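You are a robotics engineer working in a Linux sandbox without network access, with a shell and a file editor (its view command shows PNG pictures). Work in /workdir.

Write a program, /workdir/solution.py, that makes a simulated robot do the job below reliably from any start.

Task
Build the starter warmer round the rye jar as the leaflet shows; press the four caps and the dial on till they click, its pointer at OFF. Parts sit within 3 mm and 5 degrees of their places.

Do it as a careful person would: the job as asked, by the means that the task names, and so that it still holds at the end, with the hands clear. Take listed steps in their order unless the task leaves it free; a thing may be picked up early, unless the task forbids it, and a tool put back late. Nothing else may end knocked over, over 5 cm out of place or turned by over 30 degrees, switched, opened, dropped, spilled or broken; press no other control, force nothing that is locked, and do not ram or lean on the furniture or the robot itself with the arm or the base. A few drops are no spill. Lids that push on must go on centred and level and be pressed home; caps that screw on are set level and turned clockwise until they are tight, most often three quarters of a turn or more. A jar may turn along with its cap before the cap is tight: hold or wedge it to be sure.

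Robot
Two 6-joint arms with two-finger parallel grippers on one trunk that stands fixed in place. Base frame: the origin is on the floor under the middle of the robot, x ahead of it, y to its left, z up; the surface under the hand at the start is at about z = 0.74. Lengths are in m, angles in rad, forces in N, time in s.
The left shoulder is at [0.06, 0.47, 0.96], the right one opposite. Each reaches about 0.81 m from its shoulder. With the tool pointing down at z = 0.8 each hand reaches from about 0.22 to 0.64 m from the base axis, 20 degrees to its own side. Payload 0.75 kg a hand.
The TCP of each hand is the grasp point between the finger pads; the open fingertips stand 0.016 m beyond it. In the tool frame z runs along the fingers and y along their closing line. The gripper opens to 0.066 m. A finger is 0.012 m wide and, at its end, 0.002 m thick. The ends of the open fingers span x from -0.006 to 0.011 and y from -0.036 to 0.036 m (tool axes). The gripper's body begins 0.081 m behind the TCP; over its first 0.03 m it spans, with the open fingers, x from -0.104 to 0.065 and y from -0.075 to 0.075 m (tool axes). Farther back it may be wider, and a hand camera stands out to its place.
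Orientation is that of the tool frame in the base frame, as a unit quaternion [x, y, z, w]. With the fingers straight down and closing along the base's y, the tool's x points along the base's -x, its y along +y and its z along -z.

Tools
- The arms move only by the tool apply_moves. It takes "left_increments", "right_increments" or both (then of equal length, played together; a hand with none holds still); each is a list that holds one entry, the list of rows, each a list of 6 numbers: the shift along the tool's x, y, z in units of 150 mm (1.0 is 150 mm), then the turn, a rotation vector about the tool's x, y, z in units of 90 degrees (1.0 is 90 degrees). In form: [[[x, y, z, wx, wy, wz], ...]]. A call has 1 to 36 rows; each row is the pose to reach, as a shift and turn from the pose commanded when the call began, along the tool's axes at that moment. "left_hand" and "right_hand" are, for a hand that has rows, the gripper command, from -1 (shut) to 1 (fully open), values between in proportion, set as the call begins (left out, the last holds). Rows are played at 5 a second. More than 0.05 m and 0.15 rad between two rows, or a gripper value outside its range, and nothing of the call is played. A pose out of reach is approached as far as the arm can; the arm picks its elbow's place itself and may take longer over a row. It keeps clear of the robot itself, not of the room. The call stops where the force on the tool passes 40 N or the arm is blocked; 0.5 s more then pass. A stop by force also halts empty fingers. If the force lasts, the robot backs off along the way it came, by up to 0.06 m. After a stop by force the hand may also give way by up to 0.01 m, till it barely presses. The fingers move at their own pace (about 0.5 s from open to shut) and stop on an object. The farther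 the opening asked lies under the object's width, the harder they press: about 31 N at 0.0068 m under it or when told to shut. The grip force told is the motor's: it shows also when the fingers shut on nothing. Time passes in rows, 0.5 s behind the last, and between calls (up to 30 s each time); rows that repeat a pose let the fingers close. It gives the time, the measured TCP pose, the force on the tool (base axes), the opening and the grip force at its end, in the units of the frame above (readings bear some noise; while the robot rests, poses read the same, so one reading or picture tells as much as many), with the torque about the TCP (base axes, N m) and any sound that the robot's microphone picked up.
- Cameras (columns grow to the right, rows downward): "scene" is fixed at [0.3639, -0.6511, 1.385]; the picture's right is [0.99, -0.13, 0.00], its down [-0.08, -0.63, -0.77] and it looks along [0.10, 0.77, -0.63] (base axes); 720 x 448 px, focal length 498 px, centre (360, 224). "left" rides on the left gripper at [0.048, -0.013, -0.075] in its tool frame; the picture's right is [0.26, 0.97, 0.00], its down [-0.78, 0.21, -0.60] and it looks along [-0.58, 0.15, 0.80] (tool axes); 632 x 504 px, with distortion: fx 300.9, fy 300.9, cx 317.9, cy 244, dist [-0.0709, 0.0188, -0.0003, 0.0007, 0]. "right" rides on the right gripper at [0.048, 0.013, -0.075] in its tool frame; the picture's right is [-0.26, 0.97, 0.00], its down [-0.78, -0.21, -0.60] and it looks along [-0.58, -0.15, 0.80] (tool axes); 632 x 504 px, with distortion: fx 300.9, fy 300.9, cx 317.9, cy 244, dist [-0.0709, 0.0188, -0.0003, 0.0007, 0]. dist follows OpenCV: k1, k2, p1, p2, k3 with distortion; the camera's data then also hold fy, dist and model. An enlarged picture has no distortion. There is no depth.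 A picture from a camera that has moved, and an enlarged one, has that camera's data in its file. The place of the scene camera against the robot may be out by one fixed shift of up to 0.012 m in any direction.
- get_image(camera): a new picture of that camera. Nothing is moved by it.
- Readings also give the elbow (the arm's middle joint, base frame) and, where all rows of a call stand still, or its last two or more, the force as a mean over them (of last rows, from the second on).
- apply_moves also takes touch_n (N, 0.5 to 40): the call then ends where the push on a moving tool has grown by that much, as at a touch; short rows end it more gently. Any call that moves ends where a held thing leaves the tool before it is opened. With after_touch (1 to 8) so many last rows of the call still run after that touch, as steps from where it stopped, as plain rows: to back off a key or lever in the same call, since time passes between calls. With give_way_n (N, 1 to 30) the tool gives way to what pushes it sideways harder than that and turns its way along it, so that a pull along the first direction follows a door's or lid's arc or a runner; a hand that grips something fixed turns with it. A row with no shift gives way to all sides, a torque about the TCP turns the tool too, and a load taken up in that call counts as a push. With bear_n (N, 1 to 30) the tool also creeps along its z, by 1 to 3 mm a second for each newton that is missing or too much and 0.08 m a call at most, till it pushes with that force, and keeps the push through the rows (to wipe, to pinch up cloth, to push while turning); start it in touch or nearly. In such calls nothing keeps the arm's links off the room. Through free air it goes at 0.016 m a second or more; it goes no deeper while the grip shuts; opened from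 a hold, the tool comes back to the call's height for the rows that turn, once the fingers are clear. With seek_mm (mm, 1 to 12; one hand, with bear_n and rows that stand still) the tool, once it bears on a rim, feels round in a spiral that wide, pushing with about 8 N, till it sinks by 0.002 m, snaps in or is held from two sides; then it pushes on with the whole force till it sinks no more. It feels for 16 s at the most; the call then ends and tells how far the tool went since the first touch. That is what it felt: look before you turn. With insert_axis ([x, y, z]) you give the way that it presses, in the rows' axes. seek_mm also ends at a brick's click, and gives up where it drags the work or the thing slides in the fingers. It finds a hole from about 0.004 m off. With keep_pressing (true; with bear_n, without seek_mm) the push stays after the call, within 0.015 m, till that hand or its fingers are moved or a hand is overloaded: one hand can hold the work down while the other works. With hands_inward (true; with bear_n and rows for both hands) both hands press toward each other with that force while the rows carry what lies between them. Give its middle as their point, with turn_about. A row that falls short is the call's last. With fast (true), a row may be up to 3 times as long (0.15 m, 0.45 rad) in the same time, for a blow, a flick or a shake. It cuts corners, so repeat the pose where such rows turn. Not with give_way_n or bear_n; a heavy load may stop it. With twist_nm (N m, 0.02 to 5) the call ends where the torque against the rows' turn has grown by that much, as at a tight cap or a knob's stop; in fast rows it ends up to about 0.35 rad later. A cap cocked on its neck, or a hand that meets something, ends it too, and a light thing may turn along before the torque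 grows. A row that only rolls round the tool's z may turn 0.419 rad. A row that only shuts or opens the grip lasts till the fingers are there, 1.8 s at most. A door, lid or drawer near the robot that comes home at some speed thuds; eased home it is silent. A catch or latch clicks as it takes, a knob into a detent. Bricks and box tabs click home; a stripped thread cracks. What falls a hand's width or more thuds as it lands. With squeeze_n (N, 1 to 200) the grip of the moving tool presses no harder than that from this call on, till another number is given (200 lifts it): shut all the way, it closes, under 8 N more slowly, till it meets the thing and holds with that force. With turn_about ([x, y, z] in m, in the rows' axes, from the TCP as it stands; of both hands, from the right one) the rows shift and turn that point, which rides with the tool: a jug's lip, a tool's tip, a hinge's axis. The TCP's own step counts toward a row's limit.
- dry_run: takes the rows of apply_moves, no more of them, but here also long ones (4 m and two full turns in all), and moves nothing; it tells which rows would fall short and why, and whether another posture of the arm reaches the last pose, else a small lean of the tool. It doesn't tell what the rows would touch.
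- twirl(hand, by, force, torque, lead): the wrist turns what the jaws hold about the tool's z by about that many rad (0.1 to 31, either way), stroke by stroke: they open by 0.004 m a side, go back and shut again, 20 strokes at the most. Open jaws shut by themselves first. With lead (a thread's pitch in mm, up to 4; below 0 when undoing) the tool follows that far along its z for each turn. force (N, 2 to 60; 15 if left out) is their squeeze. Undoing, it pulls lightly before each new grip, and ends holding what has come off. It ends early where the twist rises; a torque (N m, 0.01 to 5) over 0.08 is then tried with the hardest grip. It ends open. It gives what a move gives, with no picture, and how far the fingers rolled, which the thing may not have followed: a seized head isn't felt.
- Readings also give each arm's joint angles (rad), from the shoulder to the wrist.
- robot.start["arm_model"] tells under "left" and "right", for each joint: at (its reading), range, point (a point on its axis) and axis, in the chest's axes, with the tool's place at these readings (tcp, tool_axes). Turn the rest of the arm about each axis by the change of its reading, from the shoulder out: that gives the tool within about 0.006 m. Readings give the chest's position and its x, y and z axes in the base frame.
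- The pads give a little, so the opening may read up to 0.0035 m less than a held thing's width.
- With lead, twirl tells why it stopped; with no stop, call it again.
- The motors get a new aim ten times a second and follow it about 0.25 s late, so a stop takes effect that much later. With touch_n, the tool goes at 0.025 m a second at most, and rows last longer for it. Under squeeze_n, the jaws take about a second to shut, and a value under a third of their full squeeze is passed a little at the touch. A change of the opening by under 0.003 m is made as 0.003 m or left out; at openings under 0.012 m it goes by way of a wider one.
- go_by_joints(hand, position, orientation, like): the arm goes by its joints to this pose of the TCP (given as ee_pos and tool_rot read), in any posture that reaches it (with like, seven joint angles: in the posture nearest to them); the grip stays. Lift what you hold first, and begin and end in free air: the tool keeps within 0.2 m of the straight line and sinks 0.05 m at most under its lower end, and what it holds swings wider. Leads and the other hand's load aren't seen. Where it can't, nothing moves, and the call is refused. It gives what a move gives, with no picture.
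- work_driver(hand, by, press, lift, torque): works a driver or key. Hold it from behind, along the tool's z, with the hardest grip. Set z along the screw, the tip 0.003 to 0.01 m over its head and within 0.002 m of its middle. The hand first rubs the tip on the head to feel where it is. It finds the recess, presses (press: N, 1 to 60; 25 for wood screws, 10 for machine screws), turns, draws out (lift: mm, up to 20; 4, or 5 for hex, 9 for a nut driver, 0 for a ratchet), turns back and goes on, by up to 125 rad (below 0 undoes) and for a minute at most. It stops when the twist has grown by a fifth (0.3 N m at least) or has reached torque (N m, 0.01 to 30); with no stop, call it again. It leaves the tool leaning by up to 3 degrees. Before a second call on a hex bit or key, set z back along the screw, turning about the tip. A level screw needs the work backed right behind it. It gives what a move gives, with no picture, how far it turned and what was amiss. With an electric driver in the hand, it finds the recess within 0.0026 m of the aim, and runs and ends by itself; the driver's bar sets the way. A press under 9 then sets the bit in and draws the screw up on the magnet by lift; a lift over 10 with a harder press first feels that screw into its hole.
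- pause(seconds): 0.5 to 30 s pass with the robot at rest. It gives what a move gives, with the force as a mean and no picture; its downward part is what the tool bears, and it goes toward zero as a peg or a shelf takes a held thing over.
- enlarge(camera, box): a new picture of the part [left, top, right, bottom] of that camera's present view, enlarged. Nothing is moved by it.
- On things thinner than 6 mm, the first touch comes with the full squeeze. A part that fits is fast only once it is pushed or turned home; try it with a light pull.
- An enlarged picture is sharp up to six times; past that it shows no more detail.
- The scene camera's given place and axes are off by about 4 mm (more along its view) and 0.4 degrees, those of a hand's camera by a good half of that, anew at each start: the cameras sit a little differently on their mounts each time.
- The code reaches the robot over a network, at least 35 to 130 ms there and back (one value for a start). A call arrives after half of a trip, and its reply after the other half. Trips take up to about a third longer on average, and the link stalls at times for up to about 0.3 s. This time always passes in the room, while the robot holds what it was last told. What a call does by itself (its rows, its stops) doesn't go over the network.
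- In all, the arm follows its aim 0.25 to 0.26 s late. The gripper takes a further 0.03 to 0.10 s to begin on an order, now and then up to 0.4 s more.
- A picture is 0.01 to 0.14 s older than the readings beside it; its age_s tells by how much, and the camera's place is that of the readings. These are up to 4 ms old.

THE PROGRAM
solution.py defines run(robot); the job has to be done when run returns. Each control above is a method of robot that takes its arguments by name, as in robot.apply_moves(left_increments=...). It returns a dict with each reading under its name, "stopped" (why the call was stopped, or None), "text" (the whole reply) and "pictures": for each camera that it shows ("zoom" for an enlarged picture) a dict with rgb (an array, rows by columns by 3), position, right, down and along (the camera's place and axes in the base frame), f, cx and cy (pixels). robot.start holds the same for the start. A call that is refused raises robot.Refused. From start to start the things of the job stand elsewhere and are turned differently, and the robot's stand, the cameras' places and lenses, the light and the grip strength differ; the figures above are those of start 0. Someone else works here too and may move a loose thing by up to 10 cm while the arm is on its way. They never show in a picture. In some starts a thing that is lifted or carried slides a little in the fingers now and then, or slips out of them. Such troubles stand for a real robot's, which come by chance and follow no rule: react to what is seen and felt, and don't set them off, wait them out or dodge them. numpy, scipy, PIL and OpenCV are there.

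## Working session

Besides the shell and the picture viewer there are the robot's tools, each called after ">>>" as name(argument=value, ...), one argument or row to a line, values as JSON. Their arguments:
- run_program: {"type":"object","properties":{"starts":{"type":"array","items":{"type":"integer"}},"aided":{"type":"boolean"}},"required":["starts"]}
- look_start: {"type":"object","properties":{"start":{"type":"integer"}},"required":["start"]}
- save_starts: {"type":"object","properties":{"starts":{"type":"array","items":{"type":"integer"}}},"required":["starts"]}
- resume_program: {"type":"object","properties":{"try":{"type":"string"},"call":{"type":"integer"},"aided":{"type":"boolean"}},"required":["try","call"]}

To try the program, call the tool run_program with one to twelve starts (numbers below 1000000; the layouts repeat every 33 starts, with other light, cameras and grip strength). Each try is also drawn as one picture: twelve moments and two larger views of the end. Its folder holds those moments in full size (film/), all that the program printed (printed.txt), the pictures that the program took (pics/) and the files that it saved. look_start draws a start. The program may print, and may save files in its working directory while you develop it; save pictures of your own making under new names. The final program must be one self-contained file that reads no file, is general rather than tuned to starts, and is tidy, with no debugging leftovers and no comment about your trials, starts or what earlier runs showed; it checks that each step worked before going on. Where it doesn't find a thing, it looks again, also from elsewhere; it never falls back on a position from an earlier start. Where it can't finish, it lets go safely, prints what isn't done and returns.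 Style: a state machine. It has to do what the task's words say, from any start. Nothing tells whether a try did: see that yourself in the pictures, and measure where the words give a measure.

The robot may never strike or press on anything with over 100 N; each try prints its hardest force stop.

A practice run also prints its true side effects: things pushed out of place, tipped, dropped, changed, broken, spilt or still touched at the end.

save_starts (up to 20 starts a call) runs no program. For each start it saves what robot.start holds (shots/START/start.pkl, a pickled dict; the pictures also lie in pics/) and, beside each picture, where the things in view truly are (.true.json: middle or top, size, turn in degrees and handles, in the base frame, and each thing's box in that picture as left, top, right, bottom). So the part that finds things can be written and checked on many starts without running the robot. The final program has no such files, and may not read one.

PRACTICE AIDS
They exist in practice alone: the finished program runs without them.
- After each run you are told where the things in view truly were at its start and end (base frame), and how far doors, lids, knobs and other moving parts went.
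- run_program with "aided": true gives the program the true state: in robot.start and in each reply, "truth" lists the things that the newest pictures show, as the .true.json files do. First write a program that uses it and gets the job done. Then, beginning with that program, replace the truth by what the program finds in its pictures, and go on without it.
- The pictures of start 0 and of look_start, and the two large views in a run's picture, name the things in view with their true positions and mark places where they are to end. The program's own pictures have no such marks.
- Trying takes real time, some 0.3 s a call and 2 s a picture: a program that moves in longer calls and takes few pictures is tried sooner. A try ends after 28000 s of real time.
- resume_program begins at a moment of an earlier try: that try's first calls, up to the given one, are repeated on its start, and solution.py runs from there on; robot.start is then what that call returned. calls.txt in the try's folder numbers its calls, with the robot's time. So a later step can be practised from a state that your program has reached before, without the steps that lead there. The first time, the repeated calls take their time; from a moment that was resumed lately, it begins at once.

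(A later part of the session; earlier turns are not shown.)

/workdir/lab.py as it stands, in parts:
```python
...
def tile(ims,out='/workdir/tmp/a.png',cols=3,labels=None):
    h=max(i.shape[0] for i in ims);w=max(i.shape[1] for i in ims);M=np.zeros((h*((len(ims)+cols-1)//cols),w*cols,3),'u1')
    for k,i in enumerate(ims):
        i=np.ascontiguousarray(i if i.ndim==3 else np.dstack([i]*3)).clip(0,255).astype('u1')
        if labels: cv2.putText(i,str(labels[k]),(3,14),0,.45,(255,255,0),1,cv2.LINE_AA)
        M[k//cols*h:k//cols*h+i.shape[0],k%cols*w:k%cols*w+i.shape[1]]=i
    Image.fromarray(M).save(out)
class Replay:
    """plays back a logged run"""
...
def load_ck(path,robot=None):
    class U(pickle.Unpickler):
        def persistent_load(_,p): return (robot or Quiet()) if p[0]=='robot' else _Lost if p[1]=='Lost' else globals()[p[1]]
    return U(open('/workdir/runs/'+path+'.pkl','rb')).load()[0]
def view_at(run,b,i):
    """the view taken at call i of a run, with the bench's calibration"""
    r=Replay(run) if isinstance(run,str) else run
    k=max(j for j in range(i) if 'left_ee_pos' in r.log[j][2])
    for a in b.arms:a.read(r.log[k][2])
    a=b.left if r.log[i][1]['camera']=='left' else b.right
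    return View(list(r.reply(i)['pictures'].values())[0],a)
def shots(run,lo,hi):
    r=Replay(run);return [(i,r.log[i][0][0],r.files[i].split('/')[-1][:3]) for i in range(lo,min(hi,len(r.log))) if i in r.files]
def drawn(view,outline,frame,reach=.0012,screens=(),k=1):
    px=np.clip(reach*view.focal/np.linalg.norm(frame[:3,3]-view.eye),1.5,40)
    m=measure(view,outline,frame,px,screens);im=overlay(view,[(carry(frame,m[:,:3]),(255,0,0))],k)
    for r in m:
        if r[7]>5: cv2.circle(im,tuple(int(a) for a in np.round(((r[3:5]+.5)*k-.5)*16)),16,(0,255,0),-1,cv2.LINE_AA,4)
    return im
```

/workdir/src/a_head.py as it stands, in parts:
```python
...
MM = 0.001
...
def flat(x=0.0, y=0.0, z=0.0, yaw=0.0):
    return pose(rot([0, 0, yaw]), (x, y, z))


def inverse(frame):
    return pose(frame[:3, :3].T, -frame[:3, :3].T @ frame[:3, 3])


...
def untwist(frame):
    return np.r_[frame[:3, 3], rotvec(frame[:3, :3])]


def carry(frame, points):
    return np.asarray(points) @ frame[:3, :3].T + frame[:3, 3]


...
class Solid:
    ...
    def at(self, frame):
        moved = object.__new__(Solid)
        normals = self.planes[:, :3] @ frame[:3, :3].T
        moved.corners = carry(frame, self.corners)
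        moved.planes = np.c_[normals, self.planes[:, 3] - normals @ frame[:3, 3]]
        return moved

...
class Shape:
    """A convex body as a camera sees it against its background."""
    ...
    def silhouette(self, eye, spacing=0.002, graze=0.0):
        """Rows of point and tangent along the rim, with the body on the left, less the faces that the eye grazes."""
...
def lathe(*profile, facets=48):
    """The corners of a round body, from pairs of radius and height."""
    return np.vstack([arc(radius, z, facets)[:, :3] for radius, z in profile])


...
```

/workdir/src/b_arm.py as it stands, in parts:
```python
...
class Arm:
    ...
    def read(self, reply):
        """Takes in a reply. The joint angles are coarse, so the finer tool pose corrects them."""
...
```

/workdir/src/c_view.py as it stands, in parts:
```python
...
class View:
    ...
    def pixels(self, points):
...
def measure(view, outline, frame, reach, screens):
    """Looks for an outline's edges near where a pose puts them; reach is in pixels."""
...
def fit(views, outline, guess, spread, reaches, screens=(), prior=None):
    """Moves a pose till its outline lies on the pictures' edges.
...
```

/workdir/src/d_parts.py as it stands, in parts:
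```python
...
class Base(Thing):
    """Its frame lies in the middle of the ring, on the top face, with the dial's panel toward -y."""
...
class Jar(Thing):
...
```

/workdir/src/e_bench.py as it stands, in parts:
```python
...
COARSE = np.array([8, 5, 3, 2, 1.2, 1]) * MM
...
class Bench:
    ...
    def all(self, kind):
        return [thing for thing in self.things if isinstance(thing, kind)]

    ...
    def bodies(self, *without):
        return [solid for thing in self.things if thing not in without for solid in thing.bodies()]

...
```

View /workdir/runs/024_start0/film.png

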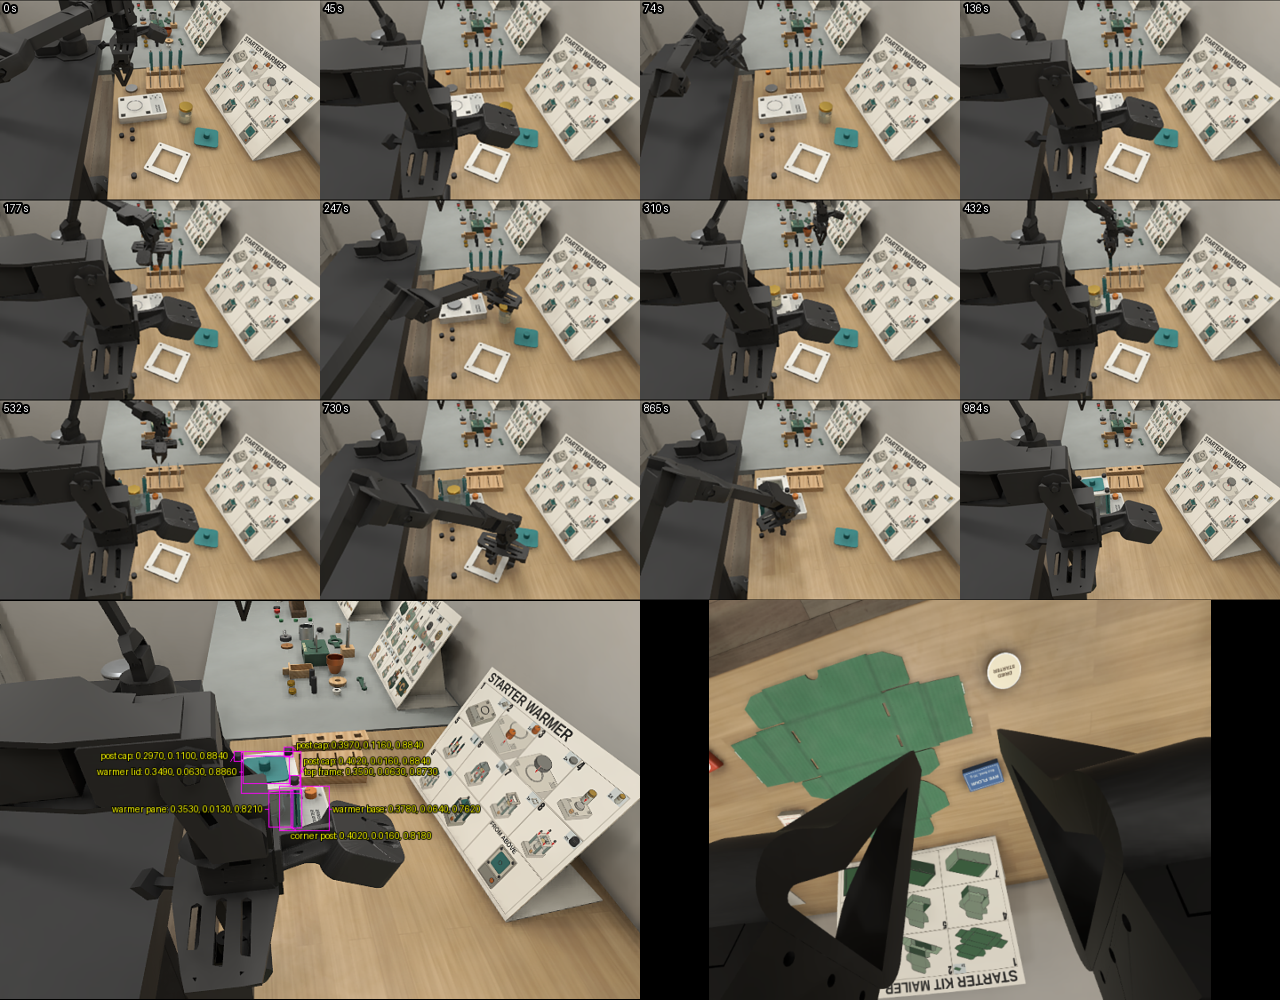

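```bash
cd /workdir && for s in 0 2 4 5 9; do echo "== $s"; awk '/^(pick|reseat) jar/{p=1} /^pick post/{if(p)exit} p' runs/024_start$s/trace.txt | grep -v glide | cut -c1-170; done; tail -n +80 lab.py
```

```text
== 0
pick jar right tilt 25 cost 3.3 [ 0.546 -0.019] -> [0.349 0.06 ] 17
   sight jar [-1.7 -1.2  1.2  3.7 -3.2 13.3] 0.98 106
   sight jar [ 0.3  0.2 -0.   4.2 -3.5 11. ] 0.98 106
   grip [  1.7  -0.2  -0.2   9.2 -23.6  12.2] 52.5
   hold [  0.1   0.6   0.4  -2.3 -18.6   1.4] 0.97 83
   base [-0.1 -0.1 -0.1  0.5  0.6 -1.1] 0.95 107
   hold [ 0.1 -0.  -0.3  0.9  4.4 -6.5] 0.98 84
   base [ 0.1  0.3 -0.1  0.4  0.7  1.2] 0.88 100
   down -0.3 [ 1.4  2.7 10.9]
   base [-0.1 -0.2 -0.3  0.5  0.5 -0.4] 0.87 103
   check [ 2.4 -0.9  1.2  3.5  0.   0. ] 0.81 88
Setback: the jar does not sit right.
@175 268s recover
@177 271s choose
reseat jar left tilt -0 cost 0.0 [0.35  0.062] -> [0.349 0.06 ] -1
   sight jar [ 2.   2.8  0.7  0.2 -1.1 -2.4] 0.66 70
   sight jar [ 0.1  0.1 -0.3 -1.3 -1.4 -1. ] 0.71 77
   grip [ 0.2  0.6  0.6 -0.2 -6.3  0.2] 52.5
   hold [ -0.2  -0.5   0.4  -5.2 -19.2  -3.3] 0.94 78
   base [ 0.4  0.1  0.1 -0.   0.   1. ] 0.86 83
   hold [-0.   0.   0.1 -1.1 -7.3 -3.1] 0.93 77
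   base [ 0.2 -0.7  0.2 -0.3 -0.4 -0.4] 0.9 86
   down 0.0 [ 1.2 -0.8  9.5]
   base [-0.4  0.6 -0.5 -0.1 -0.1 -0.8] 0.88 121
   check [-1.3 -1.8  1.8  2.2  0.   0. ] 0.7 74
@211 306s choose
== 2
pick jar right tilt 25 cost 3.2 [ 0.604 -0.095] -> [0.342 0.051] 27
   sight jar [-2.6 -1.   1.5  1.9 -5.8 -5.3] 0.91 98
   sight jar [ 0.3  0.1  0.4  1.6 -6.2 16.2] 0.93 100
   grip [ -0.8  -0.4  -0.8   5.  -43.   15.3] 52.6
   hold [  0.4   0.9  -0.2   3.5 -17.5  -9.9] 0.93 81
   base [-0.4  0.3 -0.   0.6  0.6 -1.9] 1.0 100
   hold [ 0.  -0.  -0.   0.4 -0.2 -0.7] 0.93 81
   base [ 0.1 -0.1  0.1 -0.4  1.   1.2] 1.0 101
   down 0.3 [1.8 2.2 9.8]
   base [ 0.1 -0.3 -0.1  0.5  0.4 -1.9] 0.99 109
   check [ 0.7 -1.6  1.8  5.1  0.   0. ] 0.92 99
@268 407s choose
== 4
pick jar right tilt 5 cost 0.4 [ 0.559 -0.331] -> [0.317 0.053] 56
   sight jar [ -2.1   0.1   2.5   0.2  -2.4 -11.1] 0.96 102
   sight jar [ 0.2  0.   1.7  0.3 -3.2 -0.9] 0.94 101
   grip [-1.6 -0.1 -1.1 -2.5 -8.  -0.5] 52.8
   hold [  0.3   0.4   0.9   6.9 -26.   -2.4] 0.94 77
   base [-0.   0.5  0.1  0.8 -0.4  0.1] 0.93 83
   hold [-0.  -0.   0.2  2.9 -7.4  0. ] 0.94 77
   base [-0.7  0.2  0.1  0.9 -0.3 -0.9] 0.96 87
   down 0.8 [2.6 6.5 8. ]
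   base [ 0.4 -0.4 -0.  -0.   0.1  1.4] 0.95 123
   check [-0.4 -0.4  0.5  1.5 -0.   0. ] 0.77 82
@340 498s choose
== 5
pick jar right tilt 35 cost 6.5 [ 0.665 -0.115] -> [0.39  0.077] 60
   sight jar [ -1.8  -2.1   0.7   1.6  -6.6 -14.1] 0.87 94
   sight jar [ 0.5  0.3 -0.4  0.2 -8.   1.2] 0.91 98
   grip [  0.3   0.2  -1.4  -0.3 -56.1  -1.9] 52.699999999999996
   hold [ -0.7   0.5  -1.5   1.9 -18.1  -5.7] 0.88 80
   base [ 0.   0.9  0.2  0.5 -0.4  0.5] 0.94 50
   hold [-0.1 -0.   0.2  0.4 -3.9 -0.9] 0.84 76
   base [-0.2 -0.   0.3  0.5 -0.2  0. ] 0.92 47
   down -0.8 [-2.4 -1.6  7.8]
   base [ 0.3  0.5 -0.  -0.1 -0.9  2.6] 0.94 64
   check [ 0.1 -0.4  1.   6.9  0.   0. ] 0.94 101
@391 519s choose
== 9
pick jar right tilt 25 cost 3.5 [ 0.578 -0.056] -> [0.341 0.054] 18
   sight jar [-2.1 -1.1  1.3  3.9 -4.3  6.2] 0.97 105
   sight jar [ 0.6  0.4  0.4  3.8 -5.6 14.9] 0.94 101
   grip [ -0.3  -0.4  -0.3  10.6 -38.6  12.1] 53.0
   hold [ 0.2  0.3 -0.3 -0.4 -8.6  5.2] 0.94 82
   base [-0.   0.2 -0.3 -0.1  0.3  0.7] 0.86 64
   hold [-0.  -0.   0.1  1.8 -0.4  1.7] 0.92 80
   base [ 0.3 -0.1 -0.3 -0.2  0.4  1.5] 0.87 61
   down 0.3 [-0.2 -1.3  7.7]
   base [-0.1  0.4 -0.4  0.   0.1 -2.1] 0.91 77
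   check [ 0.8 -0.1  1.6  5.8  0.   0. ] 0.88 95
@413 566s choose
        cv2.putText(im,str(m),(u-6,size-3),0,.35,(0,0,255));cv2.putText(im,str(m),(0,size-u+3),0,.35,(0,0,255))
    im=cv2.addWeighted(im,.7,o,.3,0);cv2.putText(im,label,(30,14),0,.45,(255,255,0),1,cv2.LINE_AA);return im
def upright(v,c):
    d=unit((np.array(c)-v.eye)*[1,1,0]);return pose(np.stack([np.cross(d,UP),UP,-d],1),c)

class _Lost(Lost):
    def __init__(s,*a): Exception.__init__(s,*a)
class Quiet:
    def note(s,*a): print('  ',*[np.round(x,1) if isinstance(x,(np.ndarray,np.floating)) else x for x in a])
def load_ck(path,robot=None):
    class U(pickle.Unpickler):
        def persistent_load(_,p): return (robot or Quiet()) if p[0]=='robot' else _Lost if p[1]=='Lost' else globals()[p[1]]
    return U(open('/workdir/runs/'+path+'.pkl','rb')).load()[0]
def view_at(run,b,i):
    """the view taken at call i of a run, with the bench's calibration"""
    r=Replay(run) if isinstance(run,str) else run
    k=max(j for j in range(i) if 'left_ee_pos' in r.log[j][2])
    for a in b.arms:a.read(r.log[k][2])
    a=b.left if r.log[i][1]['camera']=='left' else b.right
    return View(list(r.reply(i)['pictures'].values())[0],a)
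def shots(run,lo,hi):
    r=Replay(run);return [(i,r.log[i][0][0],r.files[i].split('/')[-1][:3]) for i in range(lo,min(hi,len(r.log))) if i in r.files]
def drawn(view,outline,frame,reach=.0012,screens=(),k=1):
    px=np.clip(reach*view.focal/np.linalg.norm(frame[:3,3]-view.eye),1.5,40)
    m=measure(view,outline,frame,px,screens);im=overlay(view,[(carry(frame,m[:,:3]),(255,0,0))],k)
    for r in m:
        if r[7]>5: cv2.circle(im,tuple(int(a) for a in np.round(((r[3:5]+.5)*k-.5)*16)),16,(0,255,0),-1,cv2.LINE_AA,4)
    return im
```

```bash
cd /workdir && cat > exp/t_jar.py <<'E'
exec(open('/workdir/lab.py').read())
import os
run,ck,lo,hi=sys.argv[1],sys.argv[2],int(sys.argv[3]),int(sys.argv[4])
job,_=load_ck(run+'/ck_'+ck);b=job.bench;r=Replay(run)
jar=b.all(Jar)[0];ims=[];labs=[]
for i in range(lo,hi):
    if r.log[i][0]!='get_image':continue
    v=view_at(r,b,i)
    if np.linalg.norm(v.eye[:2]-jar.frame[:2,3])>0.16:continue
    fb=fit([v],Base.outline,b.base.frame,[0.002, 0.002, 0.0015, 0.003, 0.003, 0.008],COARSE[1:],jar.bodies())
    g=fb.frame@flat(z=0.013)
    f=fit([v],Jar.outline,g,[0.005,0.005,0.0005,0.002,0.002,0.001],COARSE)
    print(i,v.arm.name,(untwist(inverse(g)@f.frame)[:3]*1e3).round(1),((f.frame[:3,3]-g[:3,3])*1e3).round(1),round(f.support,2),f.count,round(fb.support,2),fb.count)
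    ims.append(drawn(v,Jar.outline,f.frame));labs.append(i)
tile([i[:400] for i in ims[::max(1,len(ims)//6)][:6]],labels=labs[::max(1,len(ims)//6)])
E
python3 exp/t_jar.py 024_start2 268 255 660
```

```text
267 right [ 0.9 -2.   0.4] [1.7 1.3 0.4] 0.54 58 0.99 109
289 left [ 2.2 -5.5 -0.1] [ 4.9  3.3 -0.1] 0.7 31 0.82 83
291 left [ 0.7 -1.8  0. ] [1.6 1.  0. ] 0.04 2 0.82 77
307 left [ 2.2 -5.4  0.1] [4.8 3.3 0.1] 0.5 26 0.91 105
323 left [ 2.2 -2.8  0.2] [2.3 2.8 0.2] 0.52 33 0.65 67
325 left [ 2.3 -2.9  0.1] [2.3 2.9 0.1] 0.48 29 0.62 62
345 left [ 2.4 -4.4  0.1] [3.8 3.3 0.1] 0.44 37 0.68 82
363 left [0. 0. 0.] [0. 0. 0.] 0.0 0 0.82 94
365 left [0. 0. 0.] [0. 0. 0.] 0.0 0 0.82 92
384 left [0. 0. 0.] [0. 0. 0.] 0.0 0 0.84 130
400 left [0. 0. 0.] [0. 0. 0.] 0.0 0 0.74 84
402 left [0. 0. 0.] [0. 0. 0.] 0.0 0 0.72 79
418 left [ 4.4 -3.1 -0. ] [ 2.1  5.  -0. ] 0.52 12 0.76 100
434 left [ 3.4 -3.9  0. ] [3.1 4.2 0. ] 0.57 60 0.73 99
436 left [ 3.4 -3.8  0. ] [3.  4.1 0. ] 0.5 53 0.73 96
475 left [ 1.5 -1.4 -0.1] [ 1.1  1.7 -0.1] 0.1 9 0.65 51
514 left [ 2.9 -4.4 -0. ] [ 3.7  3.7 -0. ] 0.5 53 0.7 101
516 left [ 2.8 -4.4 -0. ] [ 3.7  3.7 -0. ] 0.48 51 0.67 94
552 left [ 0.3 -0.6  0. ] [0.6 0.4 0. ] 0.25 18 0.82 77
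595 left [ 2.6 -4.7 -0.3] [ 4.   3.5 -0.3] 0.59 63 0.58 102
597 left [ 2.5 -4.7 -0.3] [ 4.1  3.4 -0.3] 0.59 63 0.6 105
628 left [ 3.9 -3.   0.2] [2.1 4.5 0.2] 0.58 39 0.71 98
655 left [ 0.7 -3.7  0. ] [3.5 1.5 0. ] 0.25 21 0.84 114
657 left [ 2.8 -4.4 -0.1] [ 3.7  3.7 -0.1] 0.5 40 0.82 103
```

View /workdir/tmp/a.png

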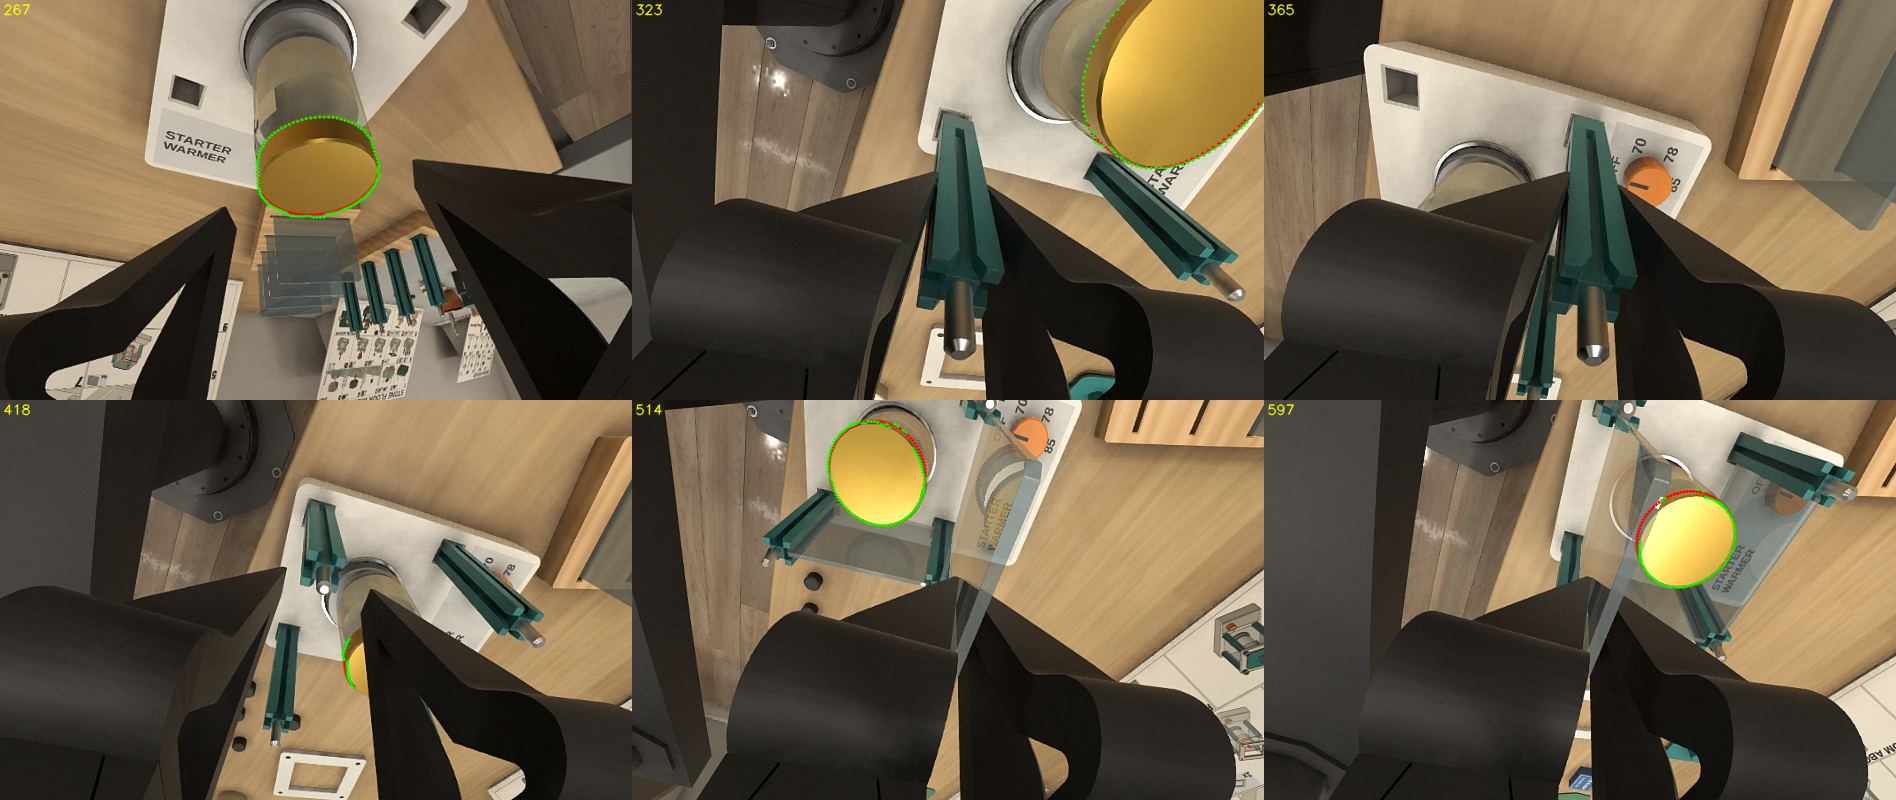

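```bash
cd /workdir && python3 - <<'E'
exec(open('/workdir/lab.py').read())
run='024_start2';job,_=load_ck(run+'/ck_268');b=job.bench;r=Replay(run)
print(shots(run,235,292))
jar=b.all(Jar)[0]
v=view_at(r,b,268)
g=b.base.frame@flat(z=.013)
f=fit([v],Jar.outline,g,[0.004, 0.004, 0.003,.004,.004,.2],COARSE[1:])
print(untwist(inverse(g)@f.frame)*1e3,f.support)
ims=[drawn(v,Jar.outline,f.frame)]
for i,_,_ in shots(run,235,268)[-5:]:
    ims.append(view_at(r,b,i).rgb)
tile(ims,out='/workdir/tmp/b.png')
E
```

```text
[(244, 'e', '278'), (248, 'g', '282'), (250, 'g', '284'), (267, 'g', '302'), (268, 'e', '303'), (271, 'e', '306'), (285, 'e', '321'), (289, 'g', '325'), (291, 'g', '327')]
[ 0.722 -1.63   1.674 -4.424 -3.519  2.759] 0.9166666666666666
```

View /workdir/tmp/b.png

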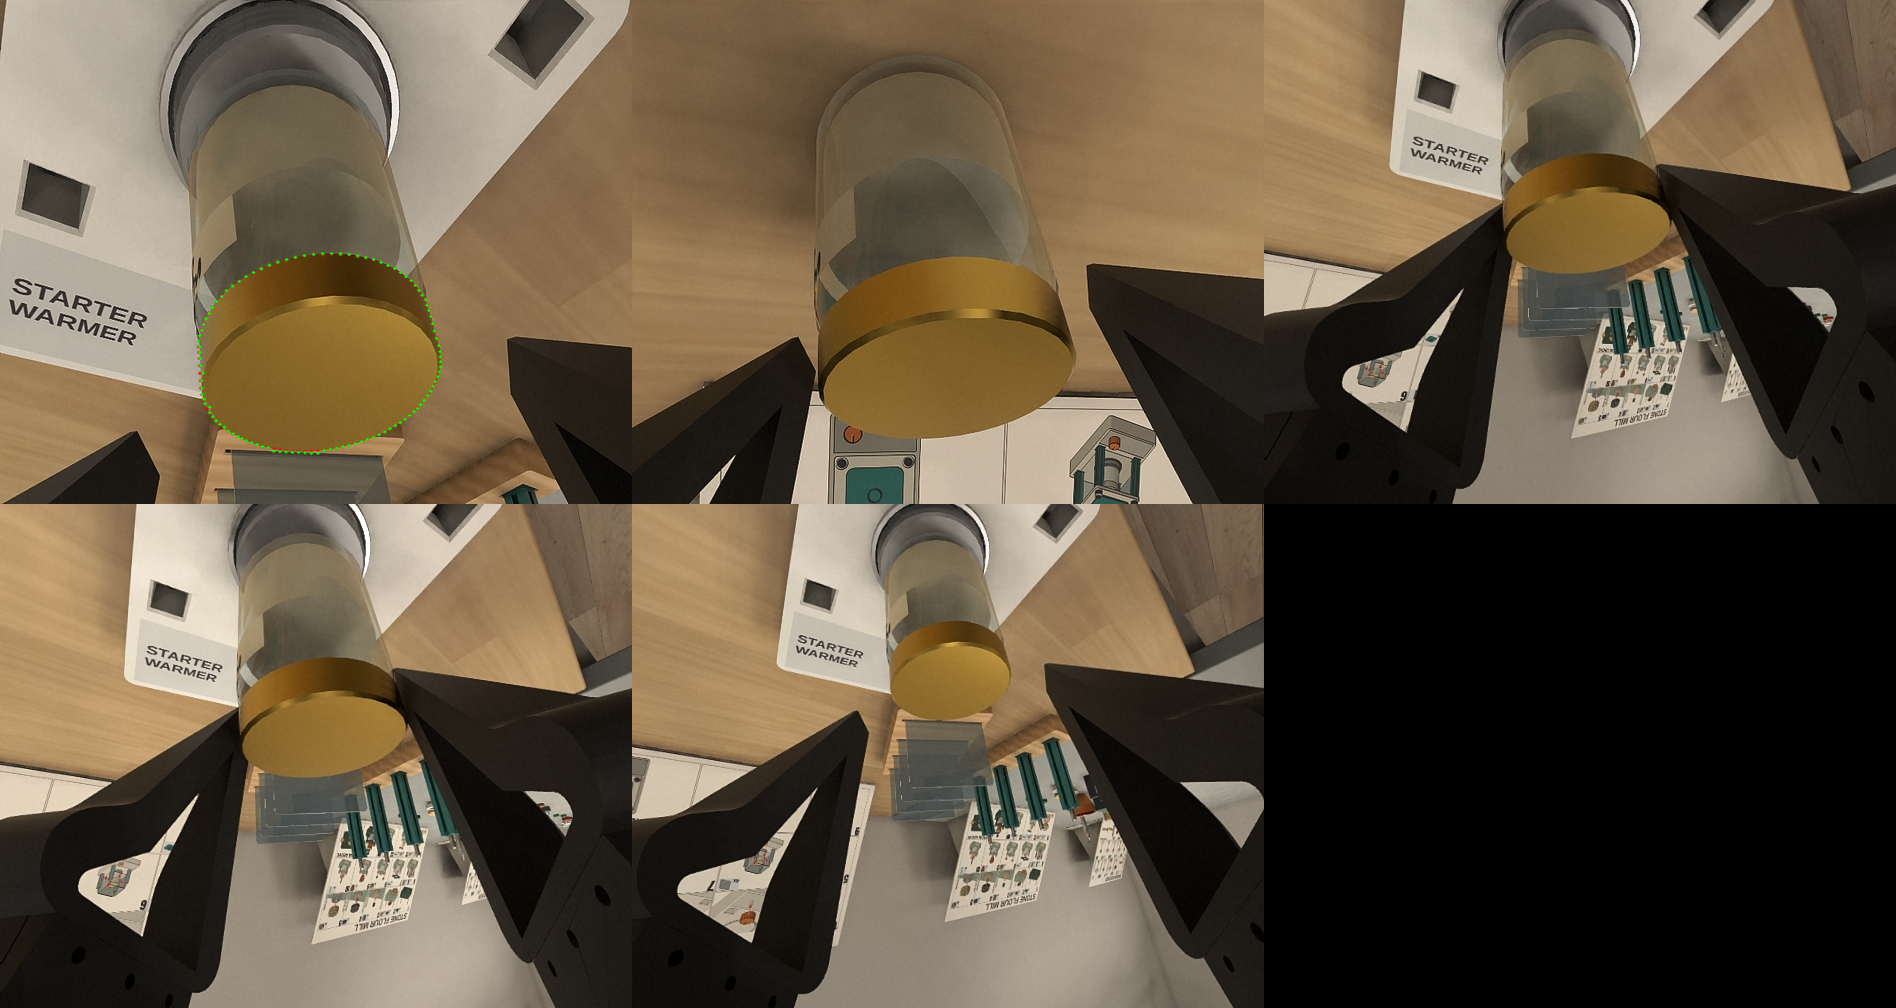

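```bash
cd /workdir && cat > exp/t_jar2.py <<'E'
exec(open('/workdir/lab.py').read())
def collect(run,ck,lo,hi):
    job,_=load_ck(run+'/ck_'+ck);b=job.bench;r=Replay(run)
    jar=b.all(Jar)[0];out=[];last=None
    for i in range(lo,hi):
        if r.log[i][0] not in('get_image','enlarge'):continue
        v=view_at(r,b,i)
        if np.linalg.norm(v.eye[:2]-jar.frame[:2,3])>0.16:continue
        if r.log[i][0]=='get_image':
            fb=fit([v],Base.outline,b.base.frame,[0.002, 0.002, 0.0015, 0.003, 0.003, 0.008],COARSE[1:],jar.bodies())
            last=(i,b.base.frame@inverse(fb.frame)) if fb.count>60 else None
        if not last or i-last[0]>1: continue
        v.frame=last[1]@v.frame;v.eye=v.frame[:3,3];v.fingers=[f.at(last[1]) for f in v.fingers]
        out.append(v)
    return b,out
def model(p):
    r,z0,z1,bv=p*MM
    sh=Shape(lathe((r,z0),(r,z1-bv),(r-bv,z1),facets=96))
    return lambda eye:[("gold",1,sh.silhouette(eye))]
for run,ck,lo,hi in (('024_start2','268',255,520),('024_start4','340',330,560),('024_start9','413',405,545)):
    b,views=collect(run,ck,lo,hi)
    g=b.base.frame@flat(z=.013)
    p=np.array([26.5,65,76,1.]);xy=np.zeros(2)
    for reach in (6,4,2.5,1.5,1,1):
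        F=flat(*xy*MM)@g;data=[]
        for v in views:
            px=np.clip(reach*MM*v.focal/np.linalg.norm(F[:3,3]+[0,0,.07]-v.eye),1.5,40)
            m=measure(v,model(p),F,px,());m=m[m[:,7]>6]
            if len(m)>15:data.append((v,m))
        def res(q):
            out=[]
            for v,m in data:
                P=m[:,:3].copy();rad=np.hypot(P[:,0],P[:,1])
                P[:,:2]*=((rad+(q[2]-p[0])*MM)/rad)[:,None]
                P[:,2]+=np.where(P[:,2]<(p[1]+p[2])/2*MM,q[3]-p[1],q[4]-p[2])*MM
                W=carry(flat(*q[:2]*MM)@g,P)
                out.append(((v.pixels(W)-m[:,3:5])*m[:,5:7]).sum(1)*np.linalg.norm(W-v.eye,axis=1)/v.focal/MM)
            return np.concatenate(out)
        s=least_squares(res,np.r_[xy,p[:3]],loss='cauchy',f_scale=0.15*reach)
        xy,p[:3]=s.x[:2],s.x[2:]
    print(run,len(data),'xy',xy,'r,z0,z1',p,'mad',np.median(abs(s.fun)).round(2))
E
python3 exp/t_jar2.py
```

```text
024_start2 14 xy [3.893 3.686] r,z0,z1 [26.574 62.984 74.886  1.   ] mad 0.18
024_start4 6 xy [1.127 2.683] r,z0,z1 [25.924 88.784 46.66   1.   ] mad 0.57
024_start9 8 xy [2.492 2.53 ] r,z0,z1 [26.467 63.066 74.986  1.   ] mad 0.09
```

```bash
cd /workdir && cat > exp/checks.py <<'E'
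import sys,re,glob,collections,numpy as np
np.set_printoptions(precision=1,suppress=True,linewidth=200)
rows=collections.defaultdict(list)
for f in sorted(glob.glob('/workdir/runs/%s*/trace.txt'%sys.argv[1])):
    kind=None
    for l in open(f):
        m=re.match(r'(pick|reseat) (.*?) (left|right) tilt (\S+) cost (\S+)',l)
        if m: kind=m[2];info=(f.split('/')[-2][4:].replace('start',''),m[3][0],m[4]);seeks=0;downs=0
        if l.startswith('   seek'):seeks+=1
        if l.startswith('   down'):downs+=1
        m=re.match(r'   check \[(.*?)\] (\S+) (\S+)',l)
        if m: rows[kind].append((info,seeks,downs,np.array(m[1].split(),float),m[2]))
for k,v in rows.items():
    if len(sys.argv)>2 and k not in sys.argv[2:]:continue
    E=np.array([r[3] for r in v]);print(k,len(v),'mean',E.mean(0),'max',abs(E).max(0),'seeks',sum(r[1] for r in v),'downs',sum(r[2] for r in v))
    if len(sys.argv)>2:
        for r in v:print('  ',*r)
E
python3 exp/checks.py 024; python3 exp/checks.py 024 cap dial; awk '/^@8[34]/{p=1} p' runs/024_start4/trace.txt | cut -c1-260 | head -70
```

```text
dial 8 mean [ -0.    0.2   0.9   1.1   0.  -33.5] max [  0.5   0.7   1.6   2.1   0.  157. ] seeks 4 downs 6
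heat plate 5 mean [-0.   0.3 -0.1  2.   0.   0. ] max [0.8 1.5 1.9 3.2 0.  0. ] seeks 0 downs 5
jar 6 mean [ 0.4 -0.9  1.3  4.2  0.   0. ] max [2.4 1.8 1.8 6.9 0.  0. ] seeks 0 downs 6
post 20 mean [-0.  -0.3 -1.8  1.2  0.   5.4] max [ 0.8  1.   2.4  4.   0.  12. ] seeks 7 downs 20
pane 12 mean [ 0.  -0.2  1.3  1.8  0.  -1.9] max [0.  0.7 2.2 3.8 0.  7.8] seeks 0 downs 12
top frame 3 mean [ 0.1  0.3 -1.6 10.6  0.   2.6] max [ 0.8  0.7  2.3 18.8  0.   4.3] seeks 0 downs 3
cap 13 mean [-0.  -0.4  1.   0.6  0.   0. ] max [1.6 3.1 2.5 1.4 0.  0. ] seeks 0 downs 11
lid 2 mean [0.3 0.3 1.  6.5 0.  1.7] max [0.7 0.4 1.1 7.5 0.  3.2] seeks 0 downs 2
dial 8 mean [ -0.    0.2   0.9   1.1   0.  -33.5] max [  0.5   0.7   1.6   2.1   0.  157. ] seeks 4 downs 6
   ('0', 'l', '-20') 0 1 [ 0.  -0.2  1.5  1.1  0.   4.1] 0.98
   ('1', 'l', '-5') 1 1 [-0.4  0.4  0.8  1.3  0.  -3.2] 0.95
   ('2', 'l', '15') 0 1 [ 0.5  0.1 -0.3  0.5  0.   2.3] 0.95
   ('4', 'l', '-5') 1 1 [-0.1 -0.5  1.1  1.4  0.  -8.8] 0.97
   ('5', 'l', '10') 1 1 [   0.4    0.3    1.6    1.8    0.  -157. ] 0.97
   ('5', 'r', '5') 0 0 [-0.3  0.7  0.7  0.2  0.   3.7] 0.98
   ('9', 'l', '10') 1 1 [   0.1    0.1    1.4    2.1    0.  -109.4] 0.99
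   ('9', 'r', '-0') 0 0 [-0.5  0.5  0.5  0.6  0.   0.6] 0.96
cap 13 mean [-0.  -0.4  1.   0.6  0.   0. ] max [1.6 3.1 2.5 1.4 0.  0. ] seeks 0 downs 11
   ('0', 'r', '10') 0 1 [-0.   0.7  0.7  1.1  0.   0. ] 1.0
   ('0', 'r', '-5') 0 1 [-0.9 -1.1 -0.1  0.8 -0.   0. ] 0.93
   ('0', 'r', '30') 0 1 [-1.1  1.7  2.1  0.9 -0.   0. ] 0.85
   ('0', 'r', '20') 0 1 [-1.4  0.6  1.8  0.2 -0.   0. ] 1.0
   ('2', 'r', '10') 0 1 [1.1 0.9 0.8 0.5 0.  0. ] 1.0
   ('2', 'r', '-0') 0 1 [ 1.6 -0.7  0.2  0.2  0.   0. ] 1.0
   ('2', 'r', '30') 0 1 [-1.1  1.5  2.5  1.4 -0.   0. ] 0.95
   ('2', 'r', '15') 0 1 [0.2 0.6 1.9 0.7 0.  0. ] 1.0
   ('4', 'r', '10') 0 1 [ 1.1 -0.2  1.2  0.6  0.   0. ] 1.0
   ('4', 'r', '-0') 0 1 [-0.6 -0.4  0.6  0.3  0.   0. ] 0.97
   ('4', 'l', '-10') 0 1 [-0.1 -2.6  0.6  0.3  0.   0. ] 0.95
   ('4', 'l', '-0') 0 0 [ 0.5 -3.1  1.   0.2  0.   0. ] 1.0
   ('4', 'l', '-0') 0 0 [ 0.6 -3.1 -0.6  0.5  0.   0. ] 1.0
@836 1022s choose
pick cap left tilt -20 cost 2.1 [ 0.246 -0.085] -> [0.355 0.11 ] 116
   sight cap [-1.4 -0.4 -0.8 -0.3 -0.2  0.3] 0.86 50
   [841 1036.8s] left hand out of reach, approached as far as the arm can: row 1 (row 1: the arm would meet the robot's body; short by 0.006 m and 0.017 rad)
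   [842 1037.7s] left hand out of reach, approached as far as the arm can: row 1 (row 1: the arm would meet the robot's body; short by 0.004 m and 0.0 rad)
   [843 1038.6s] left hand out of reach, approached as far as the arm can: row 1 (row 1: the arm would meet the robot's body; short by 0.003 m and 0.017 rad)
   [844 1039.4s] left hand out of reach, approached as far as the arm can: row 1 (row 1: the arm would meet the robot's body; short by 0.003 m and 0.017 rad)
   [845 1040.2s] left hand out of reach, approached as far as the arm can: row 1 (row 1: the arm would meet the robot's body; short by 0.003 m and 0.017 rad)
   [848 1042.8s] left hand out of reach, approached as far as the arm can: row 1 (row 1: the arm would meet the robot's body; short by 0.003 m and 0.0 rad)
   [852 1046.2s] left hand out of reach, approached as far as the arm can: row 1 (row 1: the arm would meet the robot's body; short by 0.004 m and 0.0 rad)
Setback: the cap is in the way of the fingers.
@852 1046s recover
   [853 1047.0s] left hand out of reach, approached as far as the arm can: row 1 (row 1: the arm would meet the robot's body; short by 0.021 m and 0.052 rad)
@861 1062s choose
pick cap left tilt -10 cost 1.9 [ 0.244 -0.086] -> [0.355 0.11 ] 116
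   glide -7.6,2.5,16/6 -7.6,2.4,16/6 -7.5,2.5,16/5 -7.5,2.4,16/7 -7.4,2.3,16/7 -7.4,2.2,16/7 -7.4,2.1,16/6 -7.4,2.1,16/6 -7.4,2.1,16/7 -7.4,2.0,16/7 -7.4,2.0,16/7
   sight cap [ 0.5  0.4 -0.7  0.1 -0.5 11.9] 0.93 54
   glide 0.2,0.9,9/2 0.5,0.3,9/1 0.4,-0.0,7/1 0.5,0.3,6/1 0.1,-0.7,3/1 -0.6,0.7,-3/2
   sight cap [ 0.2  0.1 -0.6  0.2 -0.5 -1.5] 0.81 47
   grip [-1.1 -0.8  2.6  2.6 -2.1 -4.2] 17.0
   hold [-0.  -0.2 -0.2  0.5  0.2  0.1] 0.92 12
   base [-0.7  0.3 -1.9  0.2  0.5 -1.2] 0.47 32
   hold [ 0.1 -0.  -0.1  0.2  0.2  0.1] 0.77 10
   base [-0.9  0.5 -0.2 -0.2 -0.2  0.9] 0.35 19
   glide 0.8,-1.1,16/3 0.9,-1.3,15/2 -1.3,0.9,12/2 -1.3,1.2,10/0 -0.0,0.5,10/1 0.3,-0.1,9/3 1.0,-0.7,8/4 0.6,-0.1,5/2 0.4,-0.1,4/2 0.3,-0.3,3/4 0.3,-0.5,3/7 1.0,-1.1,2/13
   down 0.4 [ 2.5 -0.9 12.6]
   [892 1102.2s] heard: snap
   bear 10 [-1.2  2.6 13.4] [ 0.4  0.4 -1. ]
   base [ 0.1 -0.1 -1.2  0.2  0.2 -1.6] 0.46 30
   check [-0.1 -2.6  0.6  0.3  0.   0. ] 0.95 55
Setback: the cap does not sit right.
@897 1106s recover
@897 1106s choose
reseat cap left tilt -0 cost 0.0 [0.356 0.113] -> [0.356 0.11 ] -4
   sight cap [-0.3  0.  -0.5  0.5 -0.  -0.5] 1.0 58
   glide -0.4,0.8,9/0 -0.4,0.9,9/-0 0.1,-0.1,8/-1 -0.1,-0.3,8/2 0.4,-1.0,7/1 -0.7,0.2,6/0 -0.4,-0.1,4/1 0.3,-1.0,3/2 -0.2,-0.4,1/2 -0.1,-0.9,0/3
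   sight cap [-0.1  0.  -0.6  0.3 -0.   2. ] 0.98 57
   grip [-0.5 -0.7 -0.4  5.3 -3.   4.3] 16.8
   base [-0.1  0.7 -0.8 -0.  -0.  -0.7] 0.47 27
   check [ 0.5 -3.1  1.   0.2  0.   0. ] 1.0 58
Setback: the cap does not sit right.
@918 1125s recover
@918 1125s choose
reseat cap left tilt -0 cost 0.0 [0.355 0.112] -> [0.356 0.109] 1
   sight cap [-0.4 -0.2 -0.9  0.1 -0.2  0.6] 0.97 56
   glide 0.2,-0.0,12/2 0.6,-0.6,10/3 0.5,-0.0,9/2 -0.2,0.5,8/2 -0.1,0.2,6/2 -0.5,0.9,4/2 -0.3,0.7,2/2 -0.2,0.3,-2/2
   sight cap [-0.1 -0.   0.2  0.  -0.1  6.2] 0.97 56
   grip [ 0.5 -0.   3.2  6.   9.4  8.1] 16.8
   base [-0.1  1.2 -1.1 -0.   0.  -3.6] 0.43 24
   check [ 0.6 -3.1 -0.6  0.5  0.   0. ] 1.0 58
Setback: the cap does not sit right.
@937 1143s recover
```

```bash
cd /workdir && python3 -c "
import pickle
s=pickle.load(open('shots/0/start.pkl','rb'))
for j in s['arm_model']['left']['joints'] if 'joints' in s['arm_model']['left'] else s['arm_model']['left']: print(j)
" | cut -c1-150; for s in 5 9; do echo "== $s"; awk '/^(pick|reseat) dial/{p=1} /^pick heat/{if(p)exit} p' runs/024_start$s/trace.txt | cut -c1-250; done
```

```text
at
range
point
axis
slides
tcp
tool_axes
== 5
pick dial left tilt 10 cost 1.1 [0.377 0.217] -> [ 0.425 -0.016] -58
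   sight dial [ 1.4  0.1  0.5 -2.2  0.9 91. ] 1.0 94
   glide -2.3,-1.2,11/2 -0.8,-0.4,10/3 -1.0,-0.2,10/2 -0.7,1.1,9/3 -0.7,1.2,9/1 0.3,0.2,8/2 0.7,0.2,8/2 0.9,0.6,5/2 -0.3,0.7,2/2 -1.1,1.3,-1/1
   sight dial [-0.1 -0.  -0.4 -1.3  0.2 13. ] 0.96 92
   grip [ 0.7  1.6 -0.1  6.3 -1.3  1.9] 25.9
   hold [-0.1 -0.1  0.3 -4.4 -9.9 10.6] 1.0 60
   base [-0.5  0.1  0.2 -1.   0.4  0.8] 0.91 68
   hold [ 0.2 -0.  -0.1 -2.9 -6.3  8.3] 1.0 60
   base [ 0.1 -0.2  0.1 -0.9  0.4 -1.1] 0.89 62
   [282 405.2s] the left tool went since the first touch: [0.0002, -0.0003, -0.005] | stopped in row 1 (left hand): it sank and bears again, or is held from two sides; the commanded pose is now the measured one
   glide -0.4,-0.5,21/1 0.1,-0.7,19/2 0.2,-0.9,17/2 -1.6,1.3,14/2 -0.4,-0.3,12/1 0.5,-0.6,12/2 0.8,-0.8,11/5 0.7,-0.5,11/5 0.8,-0.5,11/6 1.1,-0.9,10/9
   seek [-1.1 -1.   3.2 -3.6 -3.1 -3.5]
   down 3.2 [-1.6  3.1 -0.1]
   bear 10 [0.3 0.8 6. ] [-1.3  1.6 -3.6]
   bear 16 [ 1.5 -2.7 11.7] [-1.4  1.8 -4.1]
   bear 22 [  9.9 -12.5  13.7] [-3.5  4.  -7.5]
   bear 28 [ 12.5 -16.8  24.2] [-3.3  4.2 -7.8]
   base [-0.1  0.1 -0.1 -1.   0.2 -0.9] 0.93 83
   check [   0.4    0.3    1.6    1.8    0.  -157. ] 0.97 91
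Setback: the dial has not clicked.
@292 416s recover
@292 416s choose
reseat dial right tilt 5 cost 0.3 [ 0.424 -0.015] -> [ 0.425 -0.016] 9
   sight dial [-0.6  0.1  0.3 -0.6 -0.2 -6.8] 0.98 92
   glide -1.8,-2.4,9/2 -0.9,-1.3,6/1 -1.5,-1.9,4/1 -0.5,-0.9,2/1 0.7,1.1,2/1 0.9,1.3,1/1 0.3,1.1,-2/2
   sight dial [ 0.1 -0.1 -0.4 -0.8 -0.1  1. ] 0.89 84
   grip [ -0.8   0.4   1.    1.6 -18.8   1.5] 25.4
   [308 436.4s] heard: snap
   bear 10 [ 4.2  4.3 15. ] [-0.7 -0.  -1.7]
   base [ 0.3 -0.1 -0.1 -0.1  0.8  1.3] 0.89 109
   check [-0.3  0.7  0.7  0.2  0.   3.7] 0.98 92
@313 440s choose
== 9
pick dial left tilt 10 cost 0.9 [0.306 0.192] -> [ 0.38  -0.037] 145
   sight dial [ 0.8  1.8  0.7 -2.1  0.1 27.5] 1.0 94
   glide 0.8,3.8,10/1 1.3,1.5,10/2 0.4,0.9,9/3 0.3,0.9,9/2 -0.8,0.4,9/2 -0.9,0.3,9/2 -0.9,0.3,8/2 1.0,-0.5,7/2 1.0,-0.6,4/2 -0.2,0.2,2/2 -0.3,0.6,0/2
   sight dial [-0.2 -0.1  0.  -1.5  0.5  6.6] 0.97 93
   grip [-0.3 -0.5 -0.7  7.6 -0.1 11.2] 25.7
   hold [  0.   -0.2   0.3  -5.  -11.2   5.9] 1.0 62
   base [-0.6  0.   0.2 -1.1  0.3 -0.1] 0.91 69
   hold [ 0.  -0.1 -0.  -1.7 -3.2  7.5] 0.98 61
   base [ 0.   0.3  0.1 -0.8  0.4  0.9] 0.85 62
   [306 452.2s] the left tool went since the first touch: [0.0006, -0.0002, -0.0047] | stopped in row 1 (left hand): it sank and bears again, or is held from two sides; the commanded pose is now the measured one
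   glide 1.2,-1.5,20/1 0.6,-0.7,18/1 0.2,0.1,17/2 -0.2,0.4,15/1 -0.7,1.1,12/1 0.5,-1.3,12/2 0.6,-1.5,11/6 0.8,-1.6,11/8
   seek [ -1.4  -1.1   4.4  -1.3 -14.4  -4.3]
   down 4.4 [-1.4  0.7 -0.4]
   bear 10 [  7.5 -13.3  12.6] [-0.   0.4  0.1]
   bear 16 [ 4.2 -6.4 10.6] [-1.6  2.  -4.8]
   bear 22 [  9.1 -16.9  16.5] [-1.8  2.3 -4.7]
   bear 28 [  9.4 -16.2  17.9] [-2.5  2.8 -5.9]
   base [-0.1 -0.3 -0.1 -1.3  0.1 -1.1] 0.91 83
   check [   0.1    0.1    1.4    2.1    0.  -109.4] 0.99 93
Setback: the dial has not clicked.
@316 463s recover
@316 463s choose
reseat dial right tilt -0 cost 0.0 [ 0.379 -0.037] -> [ 0.38  -0.037] 6
   sight dial [ -1.1  -0.3   0.7  -1.5  -0.4 -10.1] 0.96 90
   glide -1.3,-0.9,11/2 -0.3,-1.6,8/2 -0.0,-1.1,7/2 0.4,-0.5,7/1 0.3,-1.1,4/2 0.5,-0.5,2/2 0.4,-0.5,-0/2
   sight dial [ 0.2 -0.1 -0.1 -0.9 -0.2  2.2] 0.91 86
   grip [ 0.4 -0.6 -0.7 -0.4 -6.3  3.2] 25.4
   bear 10 [ 3.6  8.7 17.7] [ 0.2 -0.4 -0.1]
   [333 484.9s] heard: snap
   bear 16 [ 3.4  6.6 18.1] [ 0.2 -0.3 -1. ]
   base [ 0.3 -0.4 -0.3 -1.   0.6  0.5] 0.86 100
   check [-0.5  0.5  0.5  0.6  0.   0.6] 0.96 90
@338 489s choose
```

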